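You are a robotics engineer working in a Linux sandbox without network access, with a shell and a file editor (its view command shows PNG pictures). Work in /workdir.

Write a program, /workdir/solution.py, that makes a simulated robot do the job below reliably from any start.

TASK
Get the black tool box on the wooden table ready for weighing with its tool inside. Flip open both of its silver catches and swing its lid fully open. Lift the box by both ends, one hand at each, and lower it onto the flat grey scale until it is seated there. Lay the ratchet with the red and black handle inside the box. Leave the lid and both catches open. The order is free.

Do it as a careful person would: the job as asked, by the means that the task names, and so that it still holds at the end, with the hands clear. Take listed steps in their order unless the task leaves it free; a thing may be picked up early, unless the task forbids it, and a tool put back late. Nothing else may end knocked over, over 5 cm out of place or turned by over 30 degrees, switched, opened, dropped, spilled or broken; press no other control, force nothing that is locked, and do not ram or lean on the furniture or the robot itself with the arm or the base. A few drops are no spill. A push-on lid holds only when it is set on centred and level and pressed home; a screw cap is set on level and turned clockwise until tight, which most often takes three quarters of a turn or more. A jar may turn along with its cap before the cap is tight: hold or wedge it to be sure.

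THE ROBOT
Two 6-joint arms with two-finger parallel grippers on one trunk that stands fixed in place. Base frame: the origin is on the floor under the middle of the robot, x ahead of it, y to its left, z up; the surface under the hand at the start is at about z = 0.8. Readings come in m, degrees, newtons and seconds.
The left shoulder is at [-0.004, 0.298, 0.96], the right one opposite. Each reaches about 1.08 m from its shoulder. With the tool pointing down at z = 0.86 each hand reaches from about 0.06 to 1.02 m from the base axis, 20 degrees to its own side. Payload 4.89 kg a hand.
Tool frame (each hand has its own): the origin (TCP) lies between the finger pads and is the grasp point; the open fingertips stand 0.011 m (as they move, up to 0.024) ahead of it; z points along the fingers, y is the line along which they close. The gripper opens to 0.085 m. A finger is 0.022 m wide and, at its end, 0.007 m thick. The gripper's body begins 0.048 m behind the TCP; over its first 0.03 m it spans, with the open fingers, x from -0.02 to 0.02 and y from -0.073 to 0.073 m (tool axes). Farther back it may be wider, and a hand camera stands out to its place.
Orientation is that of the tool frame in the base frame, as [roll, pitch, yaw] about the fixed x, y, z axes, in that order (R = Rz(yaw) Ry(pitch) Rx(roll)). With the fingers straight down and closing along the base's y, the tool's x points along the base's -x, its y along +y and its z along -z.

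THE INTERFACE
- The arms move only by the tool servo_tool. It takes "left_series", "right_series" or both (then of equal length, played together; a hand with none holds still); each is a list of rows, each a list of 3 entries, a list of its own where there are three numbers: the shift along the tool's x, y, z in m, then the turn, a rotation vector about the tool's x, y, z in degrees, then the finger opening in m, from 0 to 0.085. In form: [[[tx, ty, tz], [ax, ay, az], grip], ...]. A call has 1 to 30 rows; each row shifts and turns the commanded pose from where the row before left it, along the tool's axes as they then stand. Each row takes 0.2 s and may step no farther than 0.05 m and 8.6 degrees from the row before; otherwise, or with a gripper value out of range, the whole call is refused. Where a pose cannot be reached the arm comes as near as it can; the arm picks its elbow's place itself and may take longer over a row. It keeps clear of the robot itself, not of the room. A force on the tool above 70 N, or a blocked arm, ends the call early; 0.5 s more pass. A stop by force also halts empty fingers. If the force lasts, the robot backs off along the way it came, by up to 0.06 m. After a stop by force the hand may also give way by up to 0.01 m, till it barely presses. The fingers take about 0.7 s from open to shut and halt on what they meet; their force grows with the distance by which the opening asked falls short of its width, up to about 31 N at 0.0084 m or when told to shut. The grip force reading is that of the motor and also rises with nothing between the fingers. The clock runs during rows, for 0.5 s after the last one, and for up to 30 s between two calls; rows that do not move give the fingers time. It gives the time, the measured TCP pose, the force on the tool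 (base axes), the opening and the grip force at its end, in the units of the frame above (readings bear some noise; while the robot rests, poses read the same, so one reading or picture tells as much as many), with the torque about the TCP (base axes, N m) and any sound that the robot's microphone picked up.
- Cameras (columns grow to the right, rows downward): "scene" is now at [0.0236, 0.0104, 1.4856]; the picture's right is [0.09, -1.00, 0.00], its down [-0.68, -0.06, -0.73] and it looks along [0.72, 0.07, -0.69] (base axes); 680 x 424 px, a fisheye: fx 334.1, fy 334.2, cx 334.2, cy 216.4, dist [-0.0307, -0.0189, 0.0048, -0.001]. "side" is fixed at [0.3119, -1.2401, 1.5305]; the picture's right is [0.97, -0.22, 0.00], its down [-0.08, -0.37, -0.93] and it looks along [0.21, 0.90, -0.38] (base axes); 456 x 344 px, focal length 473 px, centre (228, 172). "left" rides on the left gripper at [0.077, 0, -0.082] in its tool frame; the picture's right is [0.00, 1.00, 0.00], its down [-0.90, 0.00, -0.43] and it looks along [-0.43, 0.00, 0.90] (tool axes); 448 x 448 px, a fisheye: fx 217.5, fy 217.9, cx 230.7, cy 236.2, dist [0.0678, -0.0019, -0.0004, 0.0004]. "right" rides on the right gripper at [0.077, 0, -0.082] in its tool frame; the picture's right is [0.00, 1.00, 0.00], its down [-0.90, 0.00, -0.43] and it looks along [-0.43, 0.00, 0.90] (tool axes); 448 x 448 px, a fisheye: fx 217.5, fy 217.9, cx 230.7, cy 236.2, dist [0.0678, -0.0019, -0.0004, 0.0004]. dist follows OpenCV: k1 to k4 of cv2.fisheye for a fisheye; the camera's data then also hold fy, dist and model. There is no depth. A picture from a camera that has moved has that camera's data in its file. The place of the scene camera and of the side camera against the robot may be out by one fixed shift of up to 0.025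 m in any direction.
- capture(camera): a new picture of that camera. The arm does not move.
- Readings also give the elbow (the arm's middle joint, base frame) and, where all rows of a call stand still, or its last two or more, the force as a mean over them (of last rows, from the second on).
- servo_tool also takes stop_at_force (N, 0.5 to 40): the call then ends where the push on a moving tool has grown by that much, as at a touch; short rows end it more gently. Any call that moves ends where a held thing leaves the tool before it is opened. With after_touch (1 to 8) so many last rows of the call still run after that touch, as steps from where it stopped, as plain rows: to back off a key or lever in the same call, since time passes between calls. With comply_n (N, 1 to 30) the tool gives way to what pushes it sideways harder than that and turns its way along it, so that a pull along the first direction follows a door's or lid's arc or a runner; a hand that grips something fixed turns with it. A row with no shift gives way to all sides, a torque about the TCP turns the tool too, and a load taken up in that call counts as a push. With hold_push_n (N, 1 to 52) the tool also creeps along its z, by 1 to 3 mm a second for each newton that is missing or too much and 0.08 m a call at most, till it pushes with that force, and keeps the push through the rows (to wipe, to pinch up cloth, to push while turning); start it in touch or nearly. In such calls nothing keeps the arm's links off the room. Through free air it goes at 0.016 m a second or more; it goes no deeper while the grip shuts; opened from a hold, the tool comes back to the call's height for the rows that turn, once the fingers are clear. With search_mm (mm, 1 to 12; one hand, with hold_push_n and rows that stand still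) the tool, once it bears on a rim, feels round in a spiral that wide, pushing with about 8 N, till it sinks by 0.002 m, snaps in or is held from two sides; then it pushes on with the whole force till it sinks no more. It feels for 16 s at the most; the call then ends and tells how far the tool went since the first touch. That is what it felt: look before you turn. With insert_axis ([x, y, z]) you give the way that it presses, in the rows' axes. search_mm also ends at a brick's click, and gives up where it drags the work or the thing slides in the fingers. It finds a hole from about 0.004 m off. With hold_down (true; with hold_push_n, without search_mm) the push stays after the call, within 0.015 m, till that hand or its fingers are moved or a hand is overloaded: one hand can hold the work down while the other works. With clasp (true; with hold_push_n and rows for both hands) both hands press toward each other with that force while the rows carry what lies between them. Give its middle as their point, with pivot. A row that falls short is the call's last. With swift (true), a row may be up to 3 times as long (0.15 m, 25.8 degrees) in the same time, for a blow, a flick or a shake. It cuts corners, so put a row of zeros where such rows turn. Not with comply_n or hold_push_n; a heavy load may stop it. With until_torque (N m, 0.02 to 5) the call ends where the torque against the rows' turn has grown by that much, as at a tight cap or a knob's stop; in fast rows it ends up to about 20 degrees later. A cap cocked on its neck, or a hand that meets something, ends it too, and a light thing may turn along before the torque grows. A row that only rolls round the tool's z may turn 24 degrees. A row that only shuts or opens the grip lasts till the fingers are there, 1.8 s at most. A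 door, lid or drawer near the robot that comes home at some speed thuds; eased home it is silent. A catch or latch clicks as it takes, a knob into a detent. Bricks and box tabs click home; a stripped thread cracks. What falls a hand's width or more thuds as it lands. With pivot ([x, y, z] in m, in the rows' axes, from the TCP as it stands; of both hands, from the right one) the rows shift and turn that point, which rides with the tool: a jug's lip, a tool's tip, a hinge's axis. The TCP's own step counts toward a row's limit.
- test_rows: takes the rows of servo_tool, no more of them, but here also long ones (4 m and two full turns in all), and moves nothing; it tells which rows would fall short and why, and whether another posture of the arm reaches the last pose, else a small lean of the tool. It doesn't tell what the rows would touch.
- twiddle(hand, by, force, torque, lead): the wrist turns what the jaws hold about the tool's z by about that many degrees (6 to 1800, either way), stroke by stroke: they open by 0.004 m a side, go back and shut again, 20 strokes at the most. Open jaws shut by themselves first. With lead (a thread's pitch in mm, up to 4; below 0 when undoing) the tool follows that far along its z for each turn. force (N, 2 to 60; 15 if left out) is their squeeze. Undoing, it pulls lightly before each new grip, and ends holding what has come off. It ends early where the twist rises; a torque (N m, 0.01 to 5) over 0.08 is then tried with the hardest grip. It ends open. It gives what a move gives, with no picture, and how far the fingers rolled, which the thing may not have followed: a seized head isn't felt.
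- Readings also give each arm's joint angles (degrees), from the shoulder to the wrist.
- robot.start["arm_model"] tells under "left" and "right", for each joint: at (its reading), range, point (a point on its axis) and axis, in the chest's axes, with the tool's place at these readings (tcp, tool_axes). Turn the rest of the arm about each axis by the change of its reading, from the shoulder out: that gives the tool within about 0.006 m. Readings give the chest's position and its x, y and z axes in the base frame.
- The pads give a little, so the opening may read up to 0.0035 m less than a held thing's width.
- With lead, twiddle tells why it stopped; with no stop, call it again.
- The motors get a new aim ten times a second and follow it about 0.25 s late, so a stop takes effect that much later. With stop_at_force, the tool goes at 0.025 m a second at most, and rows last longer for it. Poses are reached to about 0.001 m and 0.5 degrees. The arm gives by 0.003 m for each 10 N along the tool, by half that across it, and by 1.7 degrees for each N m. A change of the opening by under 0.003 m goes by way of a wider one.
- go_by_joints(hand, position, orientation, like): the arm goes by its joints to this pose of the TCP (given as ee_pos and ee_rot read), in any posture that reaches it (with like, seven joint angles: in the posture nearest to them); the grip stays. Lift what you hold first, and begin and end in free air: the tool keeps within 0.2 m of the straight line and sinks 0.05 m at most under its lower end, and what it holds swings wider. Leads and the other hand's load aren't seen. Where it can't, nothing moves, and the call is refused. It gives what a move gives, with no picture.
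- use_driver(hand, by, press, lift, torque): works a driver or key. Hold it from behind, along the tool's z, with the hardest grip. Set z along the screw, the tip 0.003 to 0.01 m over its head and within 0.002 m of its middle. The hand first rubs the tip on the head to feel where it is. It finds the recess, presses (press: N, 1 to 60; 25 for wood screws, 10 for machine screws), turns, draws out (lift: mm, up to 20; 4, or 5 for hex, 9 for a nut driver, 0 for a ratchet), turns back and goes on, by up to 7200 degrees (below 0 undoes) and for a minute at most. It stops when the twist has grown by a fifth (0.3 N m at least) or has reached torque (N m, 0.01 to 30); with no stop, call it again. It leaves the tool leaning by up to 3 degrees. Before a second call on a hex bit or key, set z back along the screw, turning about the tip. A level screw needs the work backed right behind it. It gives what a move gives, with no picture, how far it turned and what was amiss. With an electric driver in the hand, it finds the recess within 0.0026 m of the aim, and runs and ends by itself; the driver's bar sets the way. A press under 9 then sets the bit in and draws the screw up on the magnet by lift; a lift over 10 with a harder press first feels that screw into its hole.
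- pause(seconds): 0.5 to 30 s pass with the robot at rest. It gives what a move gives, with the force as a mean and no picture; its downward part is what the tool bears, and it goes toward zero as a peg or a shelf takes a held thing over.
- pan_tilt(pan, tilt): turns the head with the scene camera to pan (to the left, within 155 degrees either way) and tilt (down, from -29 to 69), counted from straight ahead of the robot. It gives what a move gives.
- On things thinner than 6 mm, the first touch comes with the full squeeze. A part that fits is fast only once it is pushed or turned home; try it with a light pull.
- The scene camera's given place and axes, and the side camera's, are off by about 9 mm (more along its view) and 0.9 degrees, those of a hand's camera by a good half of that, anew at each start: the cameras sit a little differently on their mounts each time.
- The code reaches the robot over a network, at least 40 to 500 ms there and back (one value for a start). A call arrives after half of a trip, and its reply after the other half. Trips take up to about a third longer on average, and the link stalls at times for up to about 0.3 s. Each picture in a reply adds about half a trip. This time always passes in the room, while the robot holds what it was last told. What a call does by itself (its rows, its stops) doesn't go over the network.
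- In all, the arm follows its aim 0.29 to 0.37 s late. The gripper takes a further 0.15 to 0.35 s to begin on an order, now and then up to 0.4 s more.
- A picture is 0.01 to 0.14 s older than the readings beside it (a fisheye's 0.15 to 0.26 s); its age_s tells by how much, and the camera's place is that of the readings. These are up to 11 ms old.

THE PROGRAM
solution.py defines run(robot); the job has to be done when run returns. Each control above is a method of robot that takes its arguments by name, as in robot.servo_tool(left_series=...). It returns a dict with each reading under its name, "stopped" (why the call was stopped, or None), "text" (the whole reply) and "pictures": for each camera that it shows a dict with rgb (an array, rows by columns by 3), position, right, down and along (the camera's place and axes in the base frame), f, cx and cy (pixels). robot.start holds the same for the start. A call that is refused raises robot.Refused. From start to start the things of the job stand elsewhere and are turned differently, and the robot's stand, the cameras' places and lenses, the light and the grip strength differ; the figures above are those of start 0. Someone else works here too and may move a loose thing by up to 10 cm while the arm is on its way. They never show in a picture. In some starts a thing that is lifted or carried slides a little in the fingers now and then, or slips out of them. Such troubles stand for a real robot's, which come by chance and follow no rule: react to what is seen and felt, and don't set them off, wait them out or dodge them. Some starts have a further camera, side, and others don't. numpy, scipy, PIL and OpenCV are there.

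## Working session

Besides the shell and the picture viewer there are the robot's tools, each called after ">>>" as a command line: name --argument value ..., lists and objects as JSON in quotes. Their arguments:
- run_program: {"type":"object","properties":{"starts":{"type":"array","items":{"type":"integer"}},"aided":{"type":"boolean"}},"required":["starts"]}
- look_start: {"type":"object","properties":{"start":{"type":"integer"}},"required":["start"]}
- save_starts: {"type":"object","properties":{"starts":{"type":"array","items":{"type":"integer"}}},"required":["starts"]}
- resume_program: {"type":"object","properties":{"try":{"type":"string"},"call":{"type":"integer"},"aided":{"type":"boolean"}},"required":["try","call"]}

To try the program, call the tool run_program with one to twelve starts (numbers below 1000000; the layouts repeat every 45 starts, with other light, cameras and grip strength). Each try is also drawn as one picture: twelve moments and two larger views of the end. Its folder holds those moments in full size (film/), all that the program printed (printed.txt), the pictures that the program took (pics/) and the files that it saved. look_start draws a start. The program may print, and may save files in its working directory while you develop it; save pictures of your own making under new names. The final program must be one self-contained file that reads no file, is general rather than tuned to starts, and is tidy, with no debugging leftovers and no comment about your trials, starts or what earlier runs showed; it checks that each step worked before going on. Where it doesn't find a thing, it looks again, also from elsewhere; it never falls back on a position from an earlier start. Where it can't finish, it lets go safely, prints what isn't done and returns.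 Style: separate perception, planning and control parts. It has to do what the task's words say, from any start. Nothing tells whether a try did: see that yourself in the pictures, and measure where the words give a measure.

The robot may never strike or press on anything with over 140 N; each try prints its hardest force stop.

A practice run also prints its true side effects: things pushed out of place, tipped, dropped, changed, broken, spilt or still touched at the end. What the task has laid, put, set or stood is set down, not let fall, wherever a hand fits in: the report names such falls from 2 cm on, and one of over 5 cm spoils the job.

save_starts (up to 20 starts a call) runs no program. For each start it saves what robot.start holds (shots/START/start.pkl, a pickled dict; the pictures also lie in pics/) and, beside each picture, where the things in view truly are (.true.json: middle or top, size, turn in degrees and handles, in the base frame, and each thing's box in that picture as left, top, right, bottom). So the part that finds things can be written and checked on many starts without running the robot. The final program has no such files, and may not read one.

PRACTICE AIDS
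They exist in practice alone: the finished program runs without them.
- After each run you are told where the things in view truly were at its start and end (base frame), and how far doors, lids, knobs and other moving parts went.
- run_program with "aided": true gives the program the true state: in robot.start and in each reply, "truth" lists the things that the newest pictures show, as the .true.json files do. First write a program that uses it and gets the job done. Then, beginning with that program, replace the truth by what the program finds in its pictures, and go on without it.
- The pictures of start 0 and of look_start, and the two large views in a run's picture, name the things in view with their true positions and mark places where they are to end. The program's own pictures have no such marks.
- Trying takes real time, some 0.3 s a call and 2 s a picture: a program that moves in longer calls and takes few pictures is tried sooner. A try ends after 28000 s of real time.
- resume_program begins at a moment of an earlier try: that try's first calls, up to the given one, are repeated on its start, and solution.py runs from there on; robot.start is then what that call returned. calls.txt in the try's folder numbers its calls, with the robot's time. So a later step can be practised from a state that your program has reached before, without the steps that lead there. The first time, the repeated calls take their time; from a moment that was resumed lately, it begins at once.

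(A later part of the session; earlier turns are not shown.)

```bash
cd /workdir && grep -v Tracker.update runs/023_start12/trace.txt | cut -c1-150 | sed -n '/Skills.drag/,/Job.carry/p' | grep -v ' pic ' | head -70
```

```text
Skills.drag right
  #11 t193 n13 r [ 0.314 -0.336  0.846] F[ 0.  -0.1 -0.1] M[ 0.    0.   -0.01] w0.0480 
  #12 t195 n1 r [ 0.315 -0.336  0.846] F[ 0.3 -0.9  0.1] M[-0.04  0.01 -0.09] w0.0094 
  #13 t196 n9 r [ 0.329 -0.338  0.846] F[0.2 1.3 0.2] M[-0.01  0.1   0.03] w0.0094 ['stopped in row 5 (right hand): the force on the tool changed by a
SETBACK a move was stopped: stopped in row 5 (right hand): the force on the tool changed by as much as was asked; the commanded pose now lies on the r
Job.let_go
  #14 t198 n1 r [ 0.328 -0.338  0.845] F[0.1 0.1 0.4] M[-0.02  0.    0.  ] w0.0351 
  #15 t207 n12 r [ 0.327 -0.34   1.026] F[ 0.  -0.  -0.1] M[-0.01  0.01  0.02] w0.0351 
Job.survey
  #16 t211 n17 r [ 0.325 -0.299  1.165] F[ 0.6 -0.3 -0.3] M[ 0.02 -0.01  0.03] w0.0848 
  #17 t215 n16 r [ 0.296 -0.271  1.26 ] F[-0.1  0.1  0. ] M[-0.04  0.    0.01] w0.0848 
Eyes.search_box -> True lid 105 (0.6734 -0.1779 -5.8) err(3.4 2.1 0.2) sp1.4
Eyes.search_scale -> True (0.3420 -0.1821 -138.1) err(2.0 -0.1 -0.1)
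Eyes.search_ratchet -> True in=False (0.4047 -0.3061 -158.6) err(0.7 1.9 -0.6)
  #22 t226 n12 r [ 0.329 -0.336  1.027] F[ 0.3 -0.2 -0.4] M[ 0.   -0.01  0.01] w0.0479 
Eyes.search_ratchet -> True in=False (0.4057 -0.3071 -157.9) err(1.7 0.9 0.1)
Skills.drag right
  #24 t236 n13 r [ 0.328 -0.339  0.844] F[-0.2 -0.  -0.2] M[-0.01  0.01 -0.05] w0.0479 
  #25 t238 n1 r [ 0.328 -0.339  0.844] F[0.  0.  0.1] M[ 0.02 -0.06 -0.03] w0.0098 
  #26 t241 n9 r [ 0.366 -0.356  0.845] F[ 0.2 -0.5 -0.5] M[-0.02  0.08  0.01] w0.0098 
  #27 t242 n1 r [ 0.366 -0.356  0.846] F[ 0.   0.1 -0.8] M[0.   0.01 0.04] w0.0481 
  #28 t246 n13 r [ 0.366 -0.357  1.026] F[-0.2  0.2  0.3] M[0.   0.02 0.  ] w0.0481 
Job.survey
  #29 t249 n12 r [ 0.3   -0.27   1.261] F[-0.2  0.2  0.5] M[0.   0.01 0.04] w0.0845 
Eyes.search_box -> True lid 105 (0.6730 -0.1781 -5.8) err(3.0 1.9 0.2) sp1.4
Eyes.search_scale -> True (0.3408 -0.1821 -138.1) err(0.8 -0.1 -0.1)
Eyes.search_ratchet -> True in=False (0.4403 -0.3230 -159.0) err(-1.7 2.0 -1.0)
plan: ratchet carryS(-0.01,0.01,128) 0s
Job.put_ratchet_in
  #34 t260 n12 r [ 0.409 -0.336  1.025] F[ 0.3 -0.4 -0.4] M[-0.02  0.01  0.04] w0.0480 
Eyes.search_ratchet -> True in=False (0.4440 -0.3246 -158.3) err(2.0 0.4 -0.3)
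  #36 t269 n11 r [ 0.413 -0.339  0.877] F[ 0.2 -0.1  0.1] M[0.   0.   0.01] w0.0480 
Eyes.search_ratchet -> True in=False (0.4460 -0.3230 -157.5) err(4.0 2.0 0.5)
  #38 t272 n5 r [ 0.41  -0.34   0.879] F[-0.1 -0.2  0.1] M[ 0.   -0.02  0.  ] w0.0480 ["right hand out of reach, approached as far as the arm can: row
Skills.pick right
  #39 t274 n1 r [ 0.41  -0.34   0.879] F[-0.2 -0.2  0. ] M[-0.02 -0.01 -0.01] w0.0321 
  #40 t275 n6 r [ 0.41  -0.34   0.879] F[-0.2  0.   0.4] M[-0.01  0.03 -0.03] w0.0321 ["right hand out of reach, approached as far as the arm can: row
  #41 t276 n1 r [ 0.41  -0.34   0.879] F[-0.1 -0.  -0.1] M[-0.02 -0.01  0.02] w0.0001 
  #42 t278 n11 r [ 0.41  -0.34   0.879] F[ 0.5 -0.1 -0.9] M[ 0.05 -0.01  0.01] w0.0001 ["right hand out of reach, approached as far as the arm can: ro
SETBACK the ratchet was not taken up
Job.let_go
  #43 t286 n12 r [ 0.42  -0.334  1.064] F[-0.1  0.   0.1] M[-0.03  0.   -0.04] w0.0001 
Job.survey
  #44 t289 n11 r [ 0.329 -0.26   1.3  ] F[-0.7  0.1  0.5] M[0.   0.02 0.01] w0.0847 
Eyes.search_box -> True lid 105 (0.6728 -0.1780 -5.8) err(2.8 2.0 0.2) sp1.4
Eyes.search_scale -> True (0.3420 -0.1821 -138.1) err(2.0 -0.1 -0.1)
Eyes.search_ratchet -> True in=False (0.4411 -0.3228 -159.0) err(-0.9 2.2 -1.0)
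plan: ratchet carryS(-0.01,0.01,128) 0s
Job.put_ratchet_in
  #49 t301 n14 r [ 0.407 -0.334  1.026] F[ 0.3  0.  -0. ] M[ 0.01  0.   -0.01] w0.0479 
Eyes.search_ratchet -> True in=False (0.4434 -0.3236 -157.9) err(1.4 1.4 0.1)
  #51 t309 n11 r [ 0.411 -0.337  0.876] F[ 0.1 -0.1  0.1] M[-0.01 -0.02 -0.04] w0.0479 
Eyes.search_ratchet -> True in=False (0.4455 -0.3231 -157.1) err(3.5 1.9 0.9)
Skills.pick right
  #53 t311 n1 r [ 0.411 -0.337  0.876] F[ 0.2 -0.   0.1] M[-0.01  0.02  0.01] w0.0320 
  #54 t315 n6 r [ 0.414 -0.338  0.829] F[ 0.2 -0.2 -0.3] M[ 0.   -0.01 -0.03] w0.0320 
  #55 t317 n1 r [ 0.414 -0.338  0.828] F[-0.3  0.3  0. ] M[ 0.06 -0.08 -0.05] w0.0157 
  #56 t319 n7 r [ 0.413 -0.335  0.843] F[-0.1  0.1 -2.4] M[ 0.01  0.   -0.04] w0.0157 
  #57 t320 n3 r [ 0.413 -0.336  0.876] F[-0.1  0.1 -2.8] M[ 0.   -0.01  0.  ] w0.0157 
  #58 t326 n24 r [ 0.5   -0.311  1.024] F[ 1.   0.5 -2.2] M[-0.03  0.01  0.  ] w0.0157 
  #59 t332 n23 r [ 0.671 -0.177  0.988] F[ 0.3  0.2 -2.2] M[-0.02 -0.05  0.01] w0.0157 
Eyes.follow_box -> True lid 105 (0.6724 -0.1780 -5.8) err(2.4 2.0 0.2) sp1.1
Skills.lay right
  #62 t334 n1 r [ 0.671 -0.177  0.988] F[ 0.4  0.3 -2.7] M[0.   0.01 0.01] w0.0157 
Skills.set_down right
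  #63 t339 n17 r [ 0.672 -0.177  0.904] F[ 0.2  0.6 -3.2] M[-0.05  0.03  0.01] w0.0157 
  #64 t343 n16 r [ 0.671 -0.177  0.832] F[-0.5  0.2 -2. ] M[-0.03 -0.02 -0.03] w0.0157 ['stopped in row 16 (right hand): the force on the tool changed
  #65 t345 n1 r [ 0.671 -0.177  0.832] F[-0.  -0.  -0.7] M[ 0.01 -0.02  0.01] w0.0315 
  #66 t348 n14 r [ 0.672 -0.179  1.028] F[-0.3  0.   0.3] M[-0.02  0.02  0.01] w0.0315 
Eyes.search_ratchet -> True in=True (0.6696 -0.2063 83.6) err(1.6 0.7 -0.4)
```

```bash
cd /workdir && ls && cat build.sh && wc -l src/* && ls runs | tail -10
```

```text
build.sh
cam.py
dev.py
dev2.py
dev3.py
dev4.py
e1.py
exp_slide.py
explib.py
g1.py
g2.py
g3.py
g4.py
g5.py
lib.py
mkresume.py
mont.py
o1.txt
o2.txt
pics
runs
shots
solution.py
src
start0
t1.py
t10.py
t11.py
t12.py
t13.py
t14.py
t15.py
t16.py
t2.py
t3.py
t4.py
t5.py
t6.py
t7.py
t8.py
t9.py
t_kin.py
tables.pkl
tr.py
#!/bin/bash
cd /workdir; cat src/p*.py > solution.py; for f in "$@"; do cat $f >> solution.py; done; python3 -c "import ast;ast.parse(open('solution.py').read())" && wc -l solution.py
   413 src/p0_common.py
   578 src/p1_perception.py
   680 src/p2_planning.py
   255 src/p3_control.py
   315 src/p4_job.py
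  2241 total
017_start95
018_start12
018_start6
019_start12
019_start31
020_start12
020_start6
021_start12
022_start12
023_start12
```

```bash
cd /workdir && cat src/p0* 
```

```text
"""Open a tool box, lay a ratchet in it and set it on a scale with both hands.

The file has five parts: shapes and geometry, perception, planning, control
and the job itself. Poses are 4 x 4 matrices in the base frame, lengths are
metres and angles are degrees unless a name or a comment says otherwise.
"""
import functools
import itertools
from dataclasses import dataclass, replace

import cv2
import numpy as np
from scipy.spatial.transform import Rotation

# =============================================================================
# Shapes and geometry
# =============================================================================

HANDS = ("left", "right")
X, Y, Z = np.eye(3)

TABLE_Z = 0.8
TABLE_HALF = (0.65, 0.45)       # the fence runs along the table's +y edge
FENCE_GAP = 0.133               # from that edge to the fence's panels
POST_GAP = 0.110                # and to its posts
POSTS = (-0.45, 0.38)           # where these stand along the edge

# Box frame: origin under the middle of its floor, catches toward -x.
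BOX_HALF = (0.1, 0.2)
BOX_RIM = 0.12
BOX_TOP = 0.163
BOX_WALL = 0.004
BOX_WEIGHT = 22.0
HINGE = np.array([0.102, 0.0, 0.121])
LID_OPEN = 105.0
LID_BAR = np.array([-0.128, 0.0, 0.141])
OPEN_BALANCE = 0.043            # x of the open box's centre of mass

# Scale frame: origin on the table under its middle.
SCALE_HALF = (0.085, 0.11)
SCALE_TOP = 0.018
TARE = np.array([0.055, -0.086, SCALE_TOP])
TARE_RADIUS = 0.010

# Ratchet frame: origin on the table under its middle, head toward +x.
RATCHET_HALF = (0.1, 0.017)
RATCHET_TOP = 0.032
RATCHET_GRIP = 0.035            # x of the place where it balances
RATCHET_WEIGHT = 2.3

FULL_OPENING = 0.085
ROW_LENGTH = 0.045
ROW_TURN = 8.0


class Setback(Exception):
    """A step did not work out; the job looks again and goes on from there."""


class Stuck(Setback):
    """The lid is still held by a catch."""


def unit(v):
    v = np.asarray(v, float)
    return v / np.linalg.norm(v, axis=-1, keepdims=True)


def pose(place=(0.0, 0.0, 0.0), turn=np.eye(3)):
    """Poses from places (..., 3) and rotations (..., 3, 3)."""
    place, turn = np.asarray(place, float), np.asarray(turn, float)
    out = np.zeros(np.broadcast_shapes(place.shape[:-1], turn.shape[:-2]) + (4, 4))
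    out[..., :3, :3], out[..., :3, 3], out[..., 3, 3] = turn, place, 1.0
    return out


def about(axis, angle):
    """Rotations by one or many angles about an axis."""
    angle = np.radians(np.asarray(angle, float))
    turns = Rotation.from_rotvec(angle.reshape(-1, 1) * unit(axis)).as_matrix()
    return turns.reshape(angle.shape + (3, 3))


def aimed(z_axis, x_hint):
    """Rotations with the given z axis and their x axis nearest to the hint."""
    z_axis, x_hint = np.broadcast_arrays(unit(z_axis), np.asarray(x_hint, float))
    y_axis = unit(np.cross(z_axis, x_hint))
    return np.stack([np.cross(y_axis, z_axis), y_axis, z_axis], -1)


def flat_pose(x, y, yaw, z=TABLE_Z):
    return pose(np.stack(np.broadcast_arrays(x, y, z), -1), about(Z, yaw))


def yaw_of(frame):
    return np.degrees(np.arctan2(frame[..., 1, 0], frame[..., 0, 0]))


def wrapped(angle):
    return (angle + 180.0) % 360.0 - 180.0


def inverse(frame):
    back = np.swapaxes(frame[..., :3, :3], -1, -2)
    return pose(-(back @ frame[..., :3, 3:])[..., 0], back)


def apply(frame, points):
    """Points (..., n, 3) or one point (3,), taken out of frames (..., 4, 4)."""
    points = np.asarray(points, float)
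    if points.ndim == 1:
        return frame[..., :3, :3] @ points + frame[..., :3, 3]
    return points @ np.swapaxes(frame[..., :3, :3], -1, -2) + frame[..., None, :3, 3]


def shifted(frame, by):
    """The frame moved by a vector given in the axes of its parent."""
    return pose(frame[..., :3, 3] + by, frame[..., :3, :3])


def raised(tool, height):
    """The tool moved straight up or down to this height."""
    return shifted(tool, (height - tool[..., 2:3, 3]) * Z)


def backed(tool, by):
    """The tool drawn back along its fingers."""
    return shifted(tool, -by * tool[..., :3, 2])


def apart(a, b):
    """Distance and angle between two poses."""
    turn = Rotation.from_matrix(a[:3, :3].T @ b[:3, :3]).magnitude()
    return np.linalg.norm(a[:3, 3] - b[:3, 3]), np.degrees(turn)


def between(a, b, shares):
    """Poses on the straight way from a to b."""
    shares = np.asarray(shares, float)[:, None]
    turn = Rotation.from_matrix(a[:3, :3].T @ b[:3, :3]).as_rotvec()
    return pose(a[:3, 3] + shares * (b[:3, 3] - a[:3, 3]),
                a[:3, :3] @ Rotation.from_rotvec(shares * turn).as_matrix())


def steps_between(a, b, length, angle):
    distance, turn = apart(a, b)
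    return max(1, int(np.ceil(max(distance / length, turn / angle))))


def filled(waypoints, length=0.025, angle=8.0):
    """The waypoints with poses added so that no step is longer than given."""
    out = [waypoints[0][None]]
    for a, b in zip(waypoints, waypoints[1:]):
        count = steps_between(a, b, length, angle)
        out.append(between(a, b, np.arange(1, count + 1) / count))
    return np.concatenate(out)


def swung(angle):
    """What turns the shut lid to this angle, in the box frame."""
    turn = about(Y, angle)
    return pose(HINGE - turn @ HINGE, turn)


def lattice(xs, ys, z=0.0):
    return np.stack(np.broadcast_arrays(*np.meshgrid(xs, ys), z), -1).reshape(-1, 3)


def patch(half, count):
    """Points that cover a level rectangle."""
    return lattice(np.linspace(-half[0], half[0], count[0]), np.linspace(-half[1], half[1], count[1]))


def border(half, count):
    """Points along the sides of a level rectangle."""
    points = patch(half, count)
    return points[(np.abs(points[:, :2]) > np.asarray(half) - 1e-9).any(1)]


@dataclass
class Block:
    """A cuboid: the pose of its middle and its half sizes."""
    frame: np.ndarray
    half: np.ndarray

    @classmethod
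    def spanning(cls, xs, ys, zs):
        ends = np.array([xs, ys, zs], float)
        return cls(pose(ends.mean(1)), np.abs(ends[:, 1] - ends[:, 0]) / 2)

    def placed(self, frame):
        return Block(frame @ self.frame, self.half)

    def distance(self, points):
        """Signed distance of points from the surface."""
        over = np.abs(apply(inverse(self.frame), points)) - self.half
        x, y, z = over[..., 0], over[..., 1], over[..., 2]
        outside = np.sqrt(np.maximum(x, 0) ** 2 + np.maximum(y, 0) ** 2 + np.maximum(z, 0) ** 2)
        return outside + np.minimum(np.maximum(np.maximum(x, y), z), 0)

    def hides(self, eye, points, inset=0.002):
        """Whether the block lies between the eye and each point."""
        into = inverse(self.frame)
        start = apply(into, eye)
        way = apply(into, points) - start + 1e-9
        half = np.maximum(self.half - inset, 1e-4)
        low, high = (-half - start) / way, (half - start) / way
        enter, leave = np.minimum(low, high).max(-1), np.maximum(low, high).min(-1)
        return (enter < leave) & (enter < 1) & (leave > 0)

    def surface_points(self, spacing=0.04):
        axes = [np.linspace(-h, h, max(2, int(np.ceil(2 * h / spacing)) + 1)) for h in self.half]
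        grid = np.stack(np.meshgrid(*axes), -1).reshape(-1, 3)
        return apply(self.frame, grid[(np.abs(grid) > self.half - 1e-9).any(1)])


def slab(half, zs):
    return Block.spanning((-half[0], half[0]), (-half[1], half[1]), zs)


BODY = slab(BOX_HALF, (0.0, BOX_RIM))
LID = slab(BOX_HALF, (BOX_RIM, BOX_TOP))
SHUT_BOX = slab(BOX_HALF, (0.0, BOX_TOP))
LID_HANDLE = Block.spanning((-0.134, -0.1), (-0.05, 0.05), (0.135, 0.147))
SCALE = slab(SCALE_HALF, (0.0, SCALE_TOP))
RATCHET = slab(RATCHET_HALF, (0.0, RATCHET_TOP))


def catch_block(side, is_open):
    ys, zs = ((0.11, 0.184), (0.07, 0.113)) if is_open else ((0.108, 0.139), (0.08, 0.153))
    return Block.spanning((-0.133, -0.1), side * np.array(ys), zs)


def wall_blocks():
    """The floor and the four walls of the box's body, by name."""
    (dx, dy), zs = BOX_HALF, (0.0, BOX_RIM)
    return {
        "floor": slab(BOX_HALF, (0.0, BOX_WALL)),
        "front": Block.spanning((-dx, BOX_WALL - dx), (-dy, dy), zs),
        "back": Block.spanning((dx - BOX_WALL, dx), (-dy, dy), zs),
        "end+1": Block.spanning((-dx, dx), (dy - BOX_WALL, dy), zs),
        "end-1": Block.spanning((-dx, dx), (-dy, BOX_WALL - dy), zs),
    }


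def stays_off(boxes, block, frame, room):
    """For poses of the box, whether its footprint keeps this far from a thing on the table."""
    points = apply(inverse(boxes) @ frame, patch(block.half, (9, 9)))
    return slab(BOX_HALF, (-1.0, 1.0)).distance(points).min(-1) > room


@dataclass
class World:
    """What is known of the things: their poses and how far the job has come."""
    table: np.ndarray = None
    box: np.ndarray = None
    scale: np.ndarray = None
    ratchet: np.ndarray = None
    open_catches: frozenset = frozenset()
    lid: float = 0.0
    ratchet_inside: bool = False
    on_scale: bool = False
    bare: object = None         # tells for points whether the table is bare there

    def opened(self):
        return replace(self, lid=LID_OPEN, open_catches=frozenset((1, -1)))

    def box_blocks(self, without=()):
        """The parts of the box by which things may bump, in the box frame."""
        parts = wall_blocks() if self.lid else {"body": BODY}
        parts["lid"] = LID.placed(swung(self.lid))
        parts["handle"] = LID_HANDLE.placed(swung(self.lid))
        for side in (1, -1):
            parts[f"catch{side:+d}"] = catch_block(side, side in self.open_catches)
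        return [block for name, block in parts.items() if name not in without]

    def fence_blocks(self):
        if self.table is None:
            return []
        edge, zs = TABLE_HALF[1], (-0.8, 2.0)
        blocks = [Block.spanning((-3, 3), (edge + FENCE_GAP, 2), zs)]
        blocks += [Block.spanning((x - 0.05, x + 0.05), (edge + POST_GAP, 2), zs) for x in POSTS]
        return [block.placed(self.table) for block in blocks]

    def loose_blocks(self, without=()):
        """The scale and the ratchet, in the base frame."""
        things = (("scale", SCALE, self.scale), ("ratchet", RATCHET, self.ratchet))
        return [block.placed(frame) for name, block, frame in things
                if frame is not None and name not in without]


def fingertip(opening):
    """How far the fingertips stand ahead of the TCP at this opening."""
    return np.sqrt(0.057 ** 2 - (opening / 2 - 0.006) ** 2) - 0.0328


def hand_spheres(opening):
    """Spheres (x, y, z, radius, room wanted) that fill a hand; its camera comes last."""
    half, tip = opening / 2, fingertip(opening)
    finger = [(x, half + 0.0035, tip - back, 0.004, 0.001)
              for x in (-0.007, 0.007) for back in (0.004, 0.019, 0.034)]
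    finger += [(0.0, half + 0.012, tip - 0.038, 0.011, 0.002)]
    finger += [(x, half + 0.009, tip - 0.047, 0.008, 0.002) for x in (-0.012, 0.012)]
    finger += [(x, half + 0.023, tip - 0.054, 0.011, 0.003) for x in (-0.009, 0.009)]
    finger += [(0.0, 0.053 + 0.16 * half, -0.064 - 0.5 * half, 0.015, 0.004),
               (0.0, 0.018, -0.075, 0.023, 0.004)]
    spheres = finger + [(x, -y, z, radius, room) for x, y, z, radius, room in finger]
    spheres += [(0.0, 0.0, z, 0.041, 0.006) for z in (-0.115, -0.15, -0.195)]
    spheres += [(-0.038, 0.0, -0.093, 0.016, 0.002)]
    spheres += [(0.05, 0.0, -0.11, 0.02, 0.006), (0.082, 0.0, -0.093, 0.028, 0.006)]
    return np.array(spheres)


class Arm:
    """Closed-form kinematics of one arm (elbow up, wrist unflipped) and its bulk."""

    LINK_RADII = np.array([0.06] * 3 + [0.052] * 4 + [0.062] * 3 + [0.044] * 6 + [0.045] * 6)
    LINK_ROOM = 0.01

    def __init__(self, hand, reading):
        model = reading["arm_model"][hand]
        points, axes = np.array(model["point"]), np.array(model["axis"])
        normal = unit(axes[1])

        def across(a, b):
            return np.linalg.norm(np.cross(b - a, normal))

        self.hand = hand
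        self.side = 1 if hand == "left" else -1
        self.shoulder = points[0] + reading["chest position"]
        self.upper = across(points[1], points[3])
        self.fore = across(points[3], points[4])
        self.offset = abs((points[5] - points[0]) @ normal)
        self.wrist = (points[6] - points[5]) @ axes[5] * self.side
        self.tool = np.linalg.norm(model["tcp"] - points[5] - self.side * self.wrist * axes[5])
        self.limits = np.array(model["range"])[[0, 1, 3, 4, 5, 6]]
        self.limits[4] = (20.0, 160.0)

    def _plane(self, heading):
        zero = np.zeros_like(heading)
        return (np.stack([np.cos(heading), np.sin(heading), zero], -1),
                np.stack([-np.sin(heading), np.cos(heading), zero], -1))

    def joints(self, tool):
        """Joint angles for tool poses, and the slack (m) left to reach and joint ends."""
        fingers = tool[..., :3, 2]
        centre = tool[..., :3, 3] - self.tool * fingers - self.shoulder
        radius = np.hypot(centre[..., 0], centre[..., 1])
        heading = np.arctan2(centre[..., 1], centre[..., 0])
        heading = heading + self.side * np.arcsin(np.minimum(self.offset / (radius + 1e-9), 1))
        ahead, normal = self._plane(heading)
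        bend = np.arccos(np.clip(-self.side * (fingers * normal).sum(-1), -1, 1))
        pitch = np.arctan2(-(fingers * ahead).sum(-1), -fingers[..., 2])
        out = (centre * ahead).sum(-1) - self.wrist * np.cos(pitch)
        up = centre[..., 2] + self.wrist * np.sin(pitch)
        span = np.hypot(out, up)
        elbow = np.arccos(np.clip((span ** 2 - self.upper ** 2 - self.fore ** 2)
                                  / (2 * self.upper * self.fore), -1, 1))
        lean = np.arctan2(out, up) - np.arctan2(self.fore * np.sin(elbow),
                                                self.upper + self.fore * np.cos(elbow))
        axis = np.cos(pitch)[..., None] * ahead - np.sin(pitch)[..., None] * Z
        roll = np.arctan2(-self.side * (axis * tool[..., :3, 1]).sum(-1),
                          -(axis * tool[..., :3, 0]).sum(-1))
        angles = np.degrees(np.stack(
            [-self.side * heading, lean, elbow, lean + elbow - pitch, bend, roll], -1))
        to_ends = np.minimum(angles - self.limits[:, 0], self.limits[:, 1] - angles).min(-1)
        slack = np.minimum(self.upper + self.fore - 0.008 - span, 0.003 * (to_ends - 5))
        return angles, np.minimum(slack, radius - self.offset - 0.04)

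    def _skeleton(self, angles):
        q = np.radians(angles)
        ahead, normal = self._plane(-self.side * q[..., 0])
        q = q[..., None]
        lean, reach = q[..., 1, :], q[..., 1, :] + q[..., 2, :]
        pitch = reach - q[..., 3, :]
        elbow = self.shoulder + self.upper * (np.sin(lean) * ahead + np.cos(lean) * Z)
        wrist = elbow + self.fore * (np.sin(reach) * ahead + np.cos(reach) * Z)
        axis = np.cos(pitch) * ahead - np.sin(pitch) * Z
        inward = -self.side * normal
        fingers = (-np.sin(q[..., 4, :]) * (np.sin(pitch) * ahead + np.cos(pitch) * Z)
                   + np.cos(q[..., 4, :]) * inward)
        return elbow, wrist, inward, axis, fingers

    def tool_pose(self, angles):
        _, wrist, inward, axis, fingers = self._skeleton(angles)
        roll = np.radians(angles[..., 5:6])
        x_axis = -np.cos(roll) * axis + self.side * np.sin(roll) * np.cross(fingers, axis)
        place = wrist + self.offset * inward + self.wrist * axis + self.tool * fingers
        return pose(place, aimed(fingers, x_axis))

    def spheres(self, tool, opening, angles=None):
        """Centres (..., n, 3), radii and wanted room of spheres that fill the arm."""
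        if angles is None:
            angles = self.joints(tool)[0]
        elbow, wrist, inward, axis, fingers = self._skeleton(angles)
        root = self.shoulder + 0 * elbow
        corner = wrist + self.offset * inward
        links = [root - 0.1 * Z, root, root + 0.15 * inward]
        links += [root + 0.138 * inward + s * (elbow - root) for s in (0.2, 0.4, 0.6, 0.8)]
        links += [elbow + s * inward for s in (0.15, 0.08, 0.01)]
        links += [elbow + 0.007 * inward + s * (wrist - elbow) for s in (0.2, 0.38, 0.55, 0.7, 0.85, 1.07)]
        links += [wrist - 0.018 * inward, wrist + 0.055 * inward, corner - 0.015 * axis,
                  corner + 0.05 * axis, corner + self.wrist * axis - 0.02 * fingers,
                  corner + self.wrist * axis + 0.02 * fingers]
        hand = hand_spheres(opening)
        centres = np.concatenate([np.stack(links, -2), apply(tool, hand[:, :3])], -2)
        room = np.concatenate([np.full(len(links), self.LINK_ROOM), hand[:, 4]])
        return centres, np.concatenate([self.LINK_RADII, hand[:, 3]]), room


def tool_of(reading, hand):
    turn = Rotation.from_euler("xyz", reading[hand + "_ee_rot"], degrees=True)
    return pose(reading[hand + "_ee_pos"], turn.as_matrix())
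```

```bash
cd /workdir && cat src/p2* | head -400
```

```text
# =============================================================================
# Planning
# =============================================================================

HEAD = [Block.spanning((-0.14, 0.0), (-0.04, 0.04), (0.8, 1.5)),
        Block.spanning((-0.12, 0.09), (-0.11, 0.11), (1.41, 1.6))]
DOWN = aimed(-Z, -X)
HOVER = 0.205                   # height of the fingertips over the table between steps
CARRY_HEIGHT = 0.047            # of the box's floor over the table
CATCH_PIVOT = np.array([0.0, 0.12, 0.091])
CATCH_STOP = 0.088              # height of the open catch's thumb tab
BAR_OPENING = 0.03
WALL_OPENING = 0.045
RATCHET_OPENING = 0.032
LOOKING_OPENING = 0.048         # lets the hand's camera see the ratchet between the fingers
CLASP_GAP = 0.003               # between fingertips and box where a clasp begins
CAMERA_PLACE = np.array([0.077, 0.0, -0.082])
CAMERA_AIM = unit([-0.22, 0.0, 0.97])  # toward the part of the picture that the fingers leave free
JOINT_WEIGHTS = np.array([2.0, 2.0, 1.5, 1.0, 1.0, 0.7])


@dataclass
class Ways:
    """Many ways to do one thing: tool poses (way, step, 4, 4), and what speaks against each."""
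    tools: np.ndarray
    costs: np.ndarray
    opening: float


@dataclass
class Choice:
    """One hand's way, in the frame of the thing that it works on."""
    cost: float = np.inf
    hand: str = None
    tools: np.ndarray = None
    goal: np.ndarray = None


@dataclass
class Carry:
    """Each hand's hovering, ready and holding pose on the box."""
    cost: float = np.inf
    holds: dict = None
    slides: bool = False


def cheapest(options, default):
    return min(options, key=lambda option: option.cost, default=default)


def combinations(*values):
    return np.array(list(itertools.product(*values)), float).T


def leaning(lean, sway, roll):
    """Fingers down, rolled, swayed toward +y and then leant toward +x."""
    return about(Y, -lean) @ about(X, sway) @ about(Z, roll) @ DOWN


def held_at(point, turn, on_tool):
    """Tool poses that bring a point of the tool to the given points."""
    return pose(point - turn @ np.asarray(on_tool, float), turn)


def catch_ways(side):
    """Shut fingers push the thumb tab outward round its pivot, then down onto its stop."""
    lean, sway, roll = combinations((-10, 0, 12, 25, 40), np.arange(-45, 46, 15), (0, 180))
    turn, tip = leaning(lean, sway, roll), (0.0, 0.0, fingertip(0.0))

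    def extent(way):
        return np.abs(way @ turn[:, :, :2].transpose(1, 0, 2).reshape(3, -1)).reshape(-1, 2) @ (0.011, 0.007)

    depth = -0.1205 - extent(X) + 0.035 * np.tan(np.radians(np.minimum(lean, 0)))
    steps = []
    for angle in (0, 20, 40, 60):
        swing = about(X, -side * angle)
        touch = CATCH_PIVOT * (1, side, 1) + swing @ (0.0, side * 0.011, 0.046)
        inner = -side * swing[:, 1]
        steps.append(held_at(touch + extent(inner)[:, None] * inner + depth[:, None] * X, turn, tip))
    start = shifted(steps[0], -side * (0.016 + 0.015 * np.sin(np.radians(np.maximum(-side * sway, 0))))[:, None] * Y)
    pressed = shifted(steps[-1], (0.0, side * 0.002, -0.017))
    hover = shifted(start, (HOVER - 0.137) * Z)
    tools = np.stack([hover, start, *steps, pressed, shifted(pressed, (-0.005, 0.0, HOVER - CATCH_STOP))], 1)
    return Ways(tools, (np.where(lean < 0, 4, 1) * lean / 45) ** 2 + (sway / 50) ** 2, 0.0)


def lid_ways(release):
    """The fingers pinch the lid's bar, which rolls between them up to the angle of release.

    Gives the ways and the lid's angle at each of their steps.
    """
    first, last, sway, roll = combinations((5, 20, 35, 50, 65), np.arange(-45, 76, 15),
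                                           np.arange(-45, 46, 15), (90, 270))
    angles = np.linspace(0, release, 15)
    lean = first[:, None] + (last - first)[:, None] * angles / release
    arc = held_at(apply(swung(angles), LID_BAR), leaning(lean, sway[:, None], roll[:, None]), (0.0, 0.0, 0.007))
    before, after = backed(arc[:, :1], 0.04), backed(arc[:, -1:], 0.04)
    tools = np.concatenate([raised(before, HOVER + 0.022), before, arc, after, shifted(after, 0.04 * Z)], 1)
    costs = ((first - 35) / 60) ** 2 + ((first - last - 30) / 120) ** 2 + (sway / 50) ** 2
    return Ways(tools, costs + (LID_OPEN - release) / 12, BAR_OPENING), np.r_[0, 0, angles, LID_OPEN, LID_OPEN]


def pinch_ways(end, balance):
    """One finger inside an end wall and one outside, at the box's point of balance."""
    lean, sway, roll = combinations(np.arange(-20, 51, 10), (0, 10, -10, 20, -20), (0, 180))
    hold = held_at((balance, end * (BOX_HALF[1] - BOX_WALL / 2), 0.099), leaning(lean, sway, roll), (0.0, 0.0, 0.005))
    hold = shifted(hold, np.maximum(0.0003 * np.abs(sway), 0.0007 * (lean - 35))[:, None] * Z)
    tools = np.stack([raised(hold, HOVER + 0.022), hold, hold], 1)
    return Ways(tools, (lean / 55) ** 2 + (sway / 16) ** 2, WALL_OPENING)


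def clasp_ways(heading, y=0.0):
    """Both open fingertips lean against the face that looks toward this heading.

    On a long face, y tells where along it; there the hand stays higher, over the catch.
    """
    into, along = combinations((0, 10, 18, 28, 45), np.arange(-60, 61, 15))
    facing = about(Z, heading)
    turn, outward = facing @ about(X, along) @ about(Y, into) @ aimed(-Z, X), facing[:, 0]
    height = np.interp(into, (0, 10, 28), (0.135, 0.128, 0.115) if y else (0.135, 0.11, 0.095))
    touch = outward * (np.abs(outward[:2]) @ BOX_HALF) + y * Y + height[:, None] * Z
    hold = held_at(touch + CLASP_GAP * outward, turn, (-0.011, 0.0, fingertip(FULL_OPENING)))
    ready = shifted(hold, 0.009 * outward)
    tools = np.stack([raised(shifted(ready, 0.012 * outward), HOVER + 0.05), ready, hold], 1)
    return Ways(tools, ((into - 24) / (40 if y else 28)) ** 2 + (along / 60) ** 2, FULL_OPENING)


def fitting(ways, parts):
    """Those of the ways to hold the box that meet no part of it on the way down."""
    hover, ready, hold = ways.tools.swapaxes(0, 1)
    path = [shifted(ready, share * (hover - ready)[:, :3, 3]) for share in np.linspace(0, 1, 15)]
    spheres = hand_spheres(ways.opening)
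    centres = apply(np.array([*path, hold]), spheres[:, :3])
    clear = np.all([part.distance(centres) > spheres[:, 3] + spheres[:, 4] for part in parts], (0, 1, 3))
    return Ways(ways.tools[clear], ways.costs[clear], ways.opening)


def ratchet_ways():
    """The fingers close on the shaft, their tips just clear of what it lies on."""
    lean, roll = combinations((0, 15, -15, 30, -30), (0, 180))
    height = 0.004 + 0.008 * np.abs(np.sin(np.radians(lean)))
    hold = held_at(RATCHET_GRIP * X + height[:, None] * Z, leaning(lean, 0 * lean, roll), (0.0, 0.0, fingertip(0.012)))
    hold = shifted(hold, 0.008 * np.tan(np.radians(lean))[:, None] * X)
    return Ways(np.stack([raised(hold, HOVER + 0.022), hold], 1), (lean / 25) ** 2, RATCHET_OPENING)


def drag_ways(shift):
    """The fingers close on the ratchet's handle or head, or higher than the scale on its stud, and slide it."""
    grips = np.array([(-0.025, 0.005), (-0.055, 0.005), (-0.083, 0.005), (0.083, 0.005), (0.083, SCALE_TOP + 0.003)])
    index, lean, sway, roll = combinations(range(len(grips)), (0, 20, -20, 40, -40), (0, 20, -20), (0, 180))
    x, height = grips[index.astype(int)].T
    tips = height + 0.009 * np.abs(np.sin(np.radians(lean))) + 0.025 * np.abs(np.sin(np.radians(sway)))
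    hold = held_at(x[:, None] * X + tips[:, None] * Z, leaning(lean, sway, roll), (0.0, 0.0, fingertip(0.025)))
    goal = shifted(hold, shift)
    tools = np.stack([raised(hold, HOVER + 0.022), hold, goal, raised(goal, HOVER + 0.022)], 1)
    return Ways(tools, (lean / 25) ** 2 + 100 * (tips - 0.005), LOOKING_OPENING)


def drag_goals(world):
    """Poses on bare wood that the ratchet can slide to without meeting the scale or the box, nearest first."""
    distance, heading = combinations((0.04, 0.07, 0.1), np.arange(0, 360, 30))
    shifts = distance[:, None] * about(Z, heading)[:, :, 0]
    outline = apply(world.ratchet, patch((RATCHET_HALF[0], 0.008), (11, 2)) + 0.009 * Z)
    passed = outline + np.linspace(0, 1, 6)[:, None, None, None] * shifts[:, None]
    free = on_table(world.table, passed[-1], 0.02).all(-1)
    free &= (world.bare(passed[-1]) | (RATCHET.placed(world.ratchet).distance(passed[-1]) < 0.02)).mean(-1) > 0.8
    for block in (SCALE.placed(world.scale), slab(BOX_HALF, (-1.0, 1.0)).placed(world.box)):
        gaps = block.distance(passed).min(-1)
        free &= gaps[1:].min(0) > np.minimum(gaps[0], 0.015) - 0.001
    return shifted(world.ratchet, shifts[free])


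def ratchet_beds():
    """Places for the ratchet on the box's floor, and what speaks against each."""
    x, y, yaw = combinations((0.0, 0.015), (-0.06, -0.03, 0.0, 0.03, 0.06), np.arange(0, 360, 15))
    beds = flat_pose(x, y, yaw, BOX_WALL) @ pose(-RATCHET_GRIP * X)
    corners = apply(beds, patch(RATCHET_HALF, (2, 2)))
    fits = (np.abs(corners[..., :2]) < np.subtract(BOX_HALF, 0.02)).all((1, 2))
    return beds[fits], (0.3 * np.cos(np.radians(yaw)) ** 2 + (y / 0.15) ** 2)[fits]


def ratchet_spheres(hold):
    """Spheres round the ratchet, in the frame of the tool that holds it."""
    centres = apply(inverse(hold), np.linspace(-0.086, 0.086, 7)[:, None] * X + 0.016 * Z)
    return np.column_stack([centres, np.full(7, 0.016), np.full(7, 0.004)])


def seats(world):
    """Poses of the box on the scale, and what speaks against each; it is to spare the tare button."""
    yaws = np.arange(0, 360, 7.5)
    centred = world.scale @ flat_pose(0.0, 0.0, yaws, SCALE_TOP)
    button = apply(inverse(centred), apply(world.scale, TARE))[:, 0]
    aside = -np.sign(button) * (BOX_HALF[0] + TARE_RADIUS + 0.003 - np.abs(button))
    spared = (aside > -0.026) & (aside < 0.018)
    off_centre = centred @ pose(aside[:, None] * X)
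    frames = np.concatenate([off_centre[spared], centred @ pose(-0.006 * X)])
    extra = np.abs(aside[spared]) - np.abs(aside).min()
    return frames, np.concatenate([(extra / 0.012) ** 2, np.full(len(yaws), 12.0)])


def route(start, goal, slides):
    """The box's way: straight over the table, or up, across while it turns, and down."""
    if slides:
        return filled([start, goal], 0.04, 10.0)
    ends = [raised(frame, TABLE_Z + CARRY_HEIGHT) for frame in (start, goal)]
    return np.concatenate([start[None], filled(ends, 0.08, 15.0), goal[None]])


@functools.cache
def hold_kinds(lid, open_catches, balance):
    if lid:
        kinds = [([pinch_ways(end, balance) for end in (1, -1)], 1.0, False)]
    else:
        kinds = [([clasp_ways(90), clasp_ways(270)], 1.6, False)]
        kinds += [([clasp_ways(0, y), clasp_ways(180, y)], 6.0, True) for y in (0.124, -0.124)]
    parts = World(lid=lid, open_catches=open_catches).box_blocks()
    return [([fitting(ways, parts) for ways in pair][::order], cost, slides)
            for pair, cost, slides in kinds for order in (1, -1)]


def holds_for(world, may_slide):
    """Ways to hold the box as (ways of the left and the right hand, cost, whether it only slides).

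    It is lifted by its two ends alone. Clasped across one end, it is just slid on the table.
    """
    kinds = hold_kinds(world.lid, world.open_catches, round(balance_of(world), 3))
    return [kind for kind in kinds if not kind[2] or may_slide and is_on_table(world.box)]


def is_on_table(box):
    return box[2, 3] < TABLE_Z + SCALE_TOP / 2


def has_room(world, frames):
    """For poses of the box on the table, whether only bare wood lies under it."""
    room = world.bare(apply(frames, patch(np.add(BOX_HALF, 0.012), (7, 13)))).all(-1)
    room[room] = stays_off(frames[room], SCALE, world.scale, 0.02)
    if not world.ratchet_inside:
        room[room] = stays_off(frames[room], RATCHET, world.ratchet, 0.02)
    return room


def thinned(tools):
    """Just so many of a dense run of poses that each step fits one row."""
    kept = [tools[0]]
    for previous, tool in itertools.pairwise(tools):
        if steps_between(kept[-1], tool, ROW_LENGTH, ROW_TURN) > 1:
            kept.append(previous)
    return np.array(kept + [tools[-1]])


def gap_between(one, other):
    """The least gap between two sets of spheres, each given as centres and radii."""
    (centres, radii), (others, other_radii) = one[:2], other[:2]
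    squares = ((centres ** 2).sum(-1)[..., :, None] + (others ** 2).sum(-1)[..., None, :]
               - 2 * centres @ np.swapaxes(others, -1, -2))
    return (np.sqrt(np.maximum(squares, 0)) - radii[:, None] - other_radii).min((-1, -2))


def strain(ease):
    """What speaks against a pose: nothing at an ease of 1, and everything below 0."""
    return np.where(ease < 0, np.inf, 1.5 * (1 - np.clip(ease, 0, 1)) ** 2)


@dataclass
class Room:
    """What an arm has to keep clear of. Riding blocks are given in frames of their own."""
    blocks: list
    riding: list = ()
    frames: np.ndarray = None
    other_arm: tuple = None
    floor: float = TABLE_Z
    load: np.ndarray = None     # spheres in the tool's frame
    table: np.ndarray = None    # a load stays above it


class Planner:
    """Chooses how each step is done, by reach and by clearance."""

    def __init__(self, arms):
        self.arms = arms
        self.parks = {hand: pose((0.3, 0.27 * arm.side, 1.26), DOWN) for hand, arm in arms.items()}
        self.parked = {hand: arm.spheres(self.parks[hand], FULL_OPENING) for hand, arm in arms.items()}
        self.catch_ways = {side: catch_ways(side) for side in (1, -1)}
        self.lid_ways = [lid_ways(release) for release in (LID_OPEN - 1.5, 95.0, 86.0)]
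        self.ratchet_ways, self.beds = ratchet_ways(), ratchet_beds()
        self.mishaps = []

    @staticmethod
    def other(hand):
        return HANDS[hand == "left"]

    @staticmethod
    def surroundings(world, without=()):
        box = [] if "box" in without or world.box is None else [block.placed(world.box) for block in world.box_blocks(without)]
        return HEAD + world.fence_blocks() + world.loose_blocks(without) + box

    def reach_ease(self, hand, tools):
        return self.arms[hand].joints(tools)[1] / 0.02

    def ease(self, hand, tools, opening, room, angles=None, extra=0.0):
        """For each pose: 1 or more where it is comfortable, 0 where it is just possible."""
        centres, radii, wanted = self.arms[hand].spheres(tools, opening, angles)
        links = len(Arm.LINK_RADII)
        if room.load is not None:
            centres = np.concatenate([centres, apply(tools, room.load[:, :3])], -2)
            radii, wanted = np.append(radii, room.load[:, 3]), np.append(wanted, room.load[:, 4])
        moving = centres[..., 3:, :]
        gaps = np.full(moving.shape[:-1], np.inf)
        for block in room.blocks:
            gaps = np.minimum(gaps, block.distance(moving))
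        local = apply(inverse(room.frames), moving) if room.riding else None
        for block in room.riding:
            gaps = np.minimum(gaps, block.distance(local))
        floors = np.where(np.arange(3, len(radii)) < links, TABLE_Z, room.floor)
        gaps = np.minimum(gaps - np.asarray(extra)[..., None], moving[..., 2] - floors)
        ease = ((gaps - radii[3:] - wanted[3:]) / (2 * wanted[3:])).min(-1)
        arms = gap_between((centres[..., links - 3:, :], radii[links - 3:]), (centres[..., :7, :], radii[:7]))
        if room.other_arm is not None:
            arms = np.minimum(arms, gap_between((centres, radii), room.other_arm))
        return np.minimum(ease, (arms - 0.025) / 0.04)

    def doubts(self, hand, tools):
        """What speaks against ways that pass a pose at which this hand has failed before."""
        misses = [inverse(tool) @ tools for own, tool in self.mishaps if own == hand]
        return sum(0.5 * ((np.linalg.norm(miss[..., :3, 3], axis=-1) < 0.07)
                          & (np.trace(miss, axis1=-2, axis2=-1) > 3.98)).any(1) for miss in misses)

    def ranked(self, hand, tools, costs, opening, room, count=1):
        """The best few (cost, index) among ways given in the base frame."""
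        bounds = costs + strain(self.reach_ease(hand, tools).min(1)) + self.doubts(hand, tools)
        order = np.argsort(bounds)[:np.isfinite(bounds).sum()]
        found = []
        for start in range(0, len(order), 12):
            some = order[start:start + 12]
            if len(found) >= count and found[count - 1][0] <= bounds[some[0]]:
                break
            totals = bounds[some] + strain(self.ease(hand, tools[some], opening, room).min(1))
            found = sorted(found + [pair for pair in zip(totals, some) if np.isfinite(pair[0])])
        return found[:count]

    def choose(self, ways, frame, room, hands=HANDS):
        return cheapest([Choice(cost, hand, ways.tools[index]) for hand in hands
                         for cost, index in self.ranked(hand, frame @ ways.tools, ways.costs, ways.opening,
                                                        replace(room, other_arm=self.parked[self.other(hand)]))],
                        Choice())

    def catch(self, world, side):
        return self.choose(self.catch_ways[side], world.box, Room(self.surroundings(world, [f"catch{side:+d}"])))

    def lid(self, world):
        blocks, best = self.surroundings(world, ["lid", "handle"]), Choice()
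        for ways, angles in self.lid_ways:
            if ways.costs.min() < best.cost:
                best = cheapest([best, self.choose(ways, world.box, Room(blocks, [LID], world.box @ swung(angles)))], None)
        return best

    def opening_cost(self, world):
        catches = sum(self.catch(world, side).cost for side in {1, -1} - world.open_catches)
        return catches + (self.lid(replace(world, open_catches=frozenset((1, -1)))).cost if np.isfinite(catches) else 0)

    def lay(self, world, hand, hold):
        """Where in the box this hand can lay the ratchet that it holds so."""
        beds, costs = self.beds
        down = beds @ hold
        tools = np.stack([shifted(down, (BOX_RIM + 0.035) * Z), down, raised(down, HOVER + 0.022)], 1)
        room = Room(self.surroundings(world, ["ratchet", "floor"]), other_arm=self.parked[self.other(hand)])
        return cheapest([Choice(cost, hand, tools[index], beds[index])
                         for cost, index in self.ranked(hand, world.box @ tools, costs, RATCHET_OPENING, room)], Choice())

    def picks(self, world, hand):
        """The ways (cost, tools) in which this hand can take the ratchet up."""
        ways = self.ratchet_ways
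        room = Room(self.surroundings(world, ["ratchet", "floor"]), other_arm=self.parked[self.other(hand)])
        return [(cost, ways.tools[index])
                for cost, index in self.ranked(hand, world.ratchet @ ways.tools, ways.costs, ways.opening, room, 10)]

    def ratchet(self, world):
        """How to take the ratchet so that the same hold also lays it in the box."""
        best = Choice()
        for hand in HANDS:
            for cost, tools in self.picks(world, hand):
                if cost < best.cost:
                    laying = self.lay(world, hand, tools[1])
                    best = cheapest([best, Choice(cost + laying.cost, hand, tools, laying.goal)], None)
        return best

    def drag(self, world):
        """How to slide the ratchet into the open, if it lies where no hand can take it up."""
        def picking_cost(ratchet):
            return min((cost for hand in HANDS for cost, _ in self.picks(replace(world, ratchet=ratchet), hand)),
                       default=np.inf)

        best = Choice()
        if world.ratchet_inside or np.isfinite(picking_cost(world.ratchet)):
            return best
        room = Room(self.surroundings(world, ["ratchet"]))
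        for goal in drag_goals(world):
```

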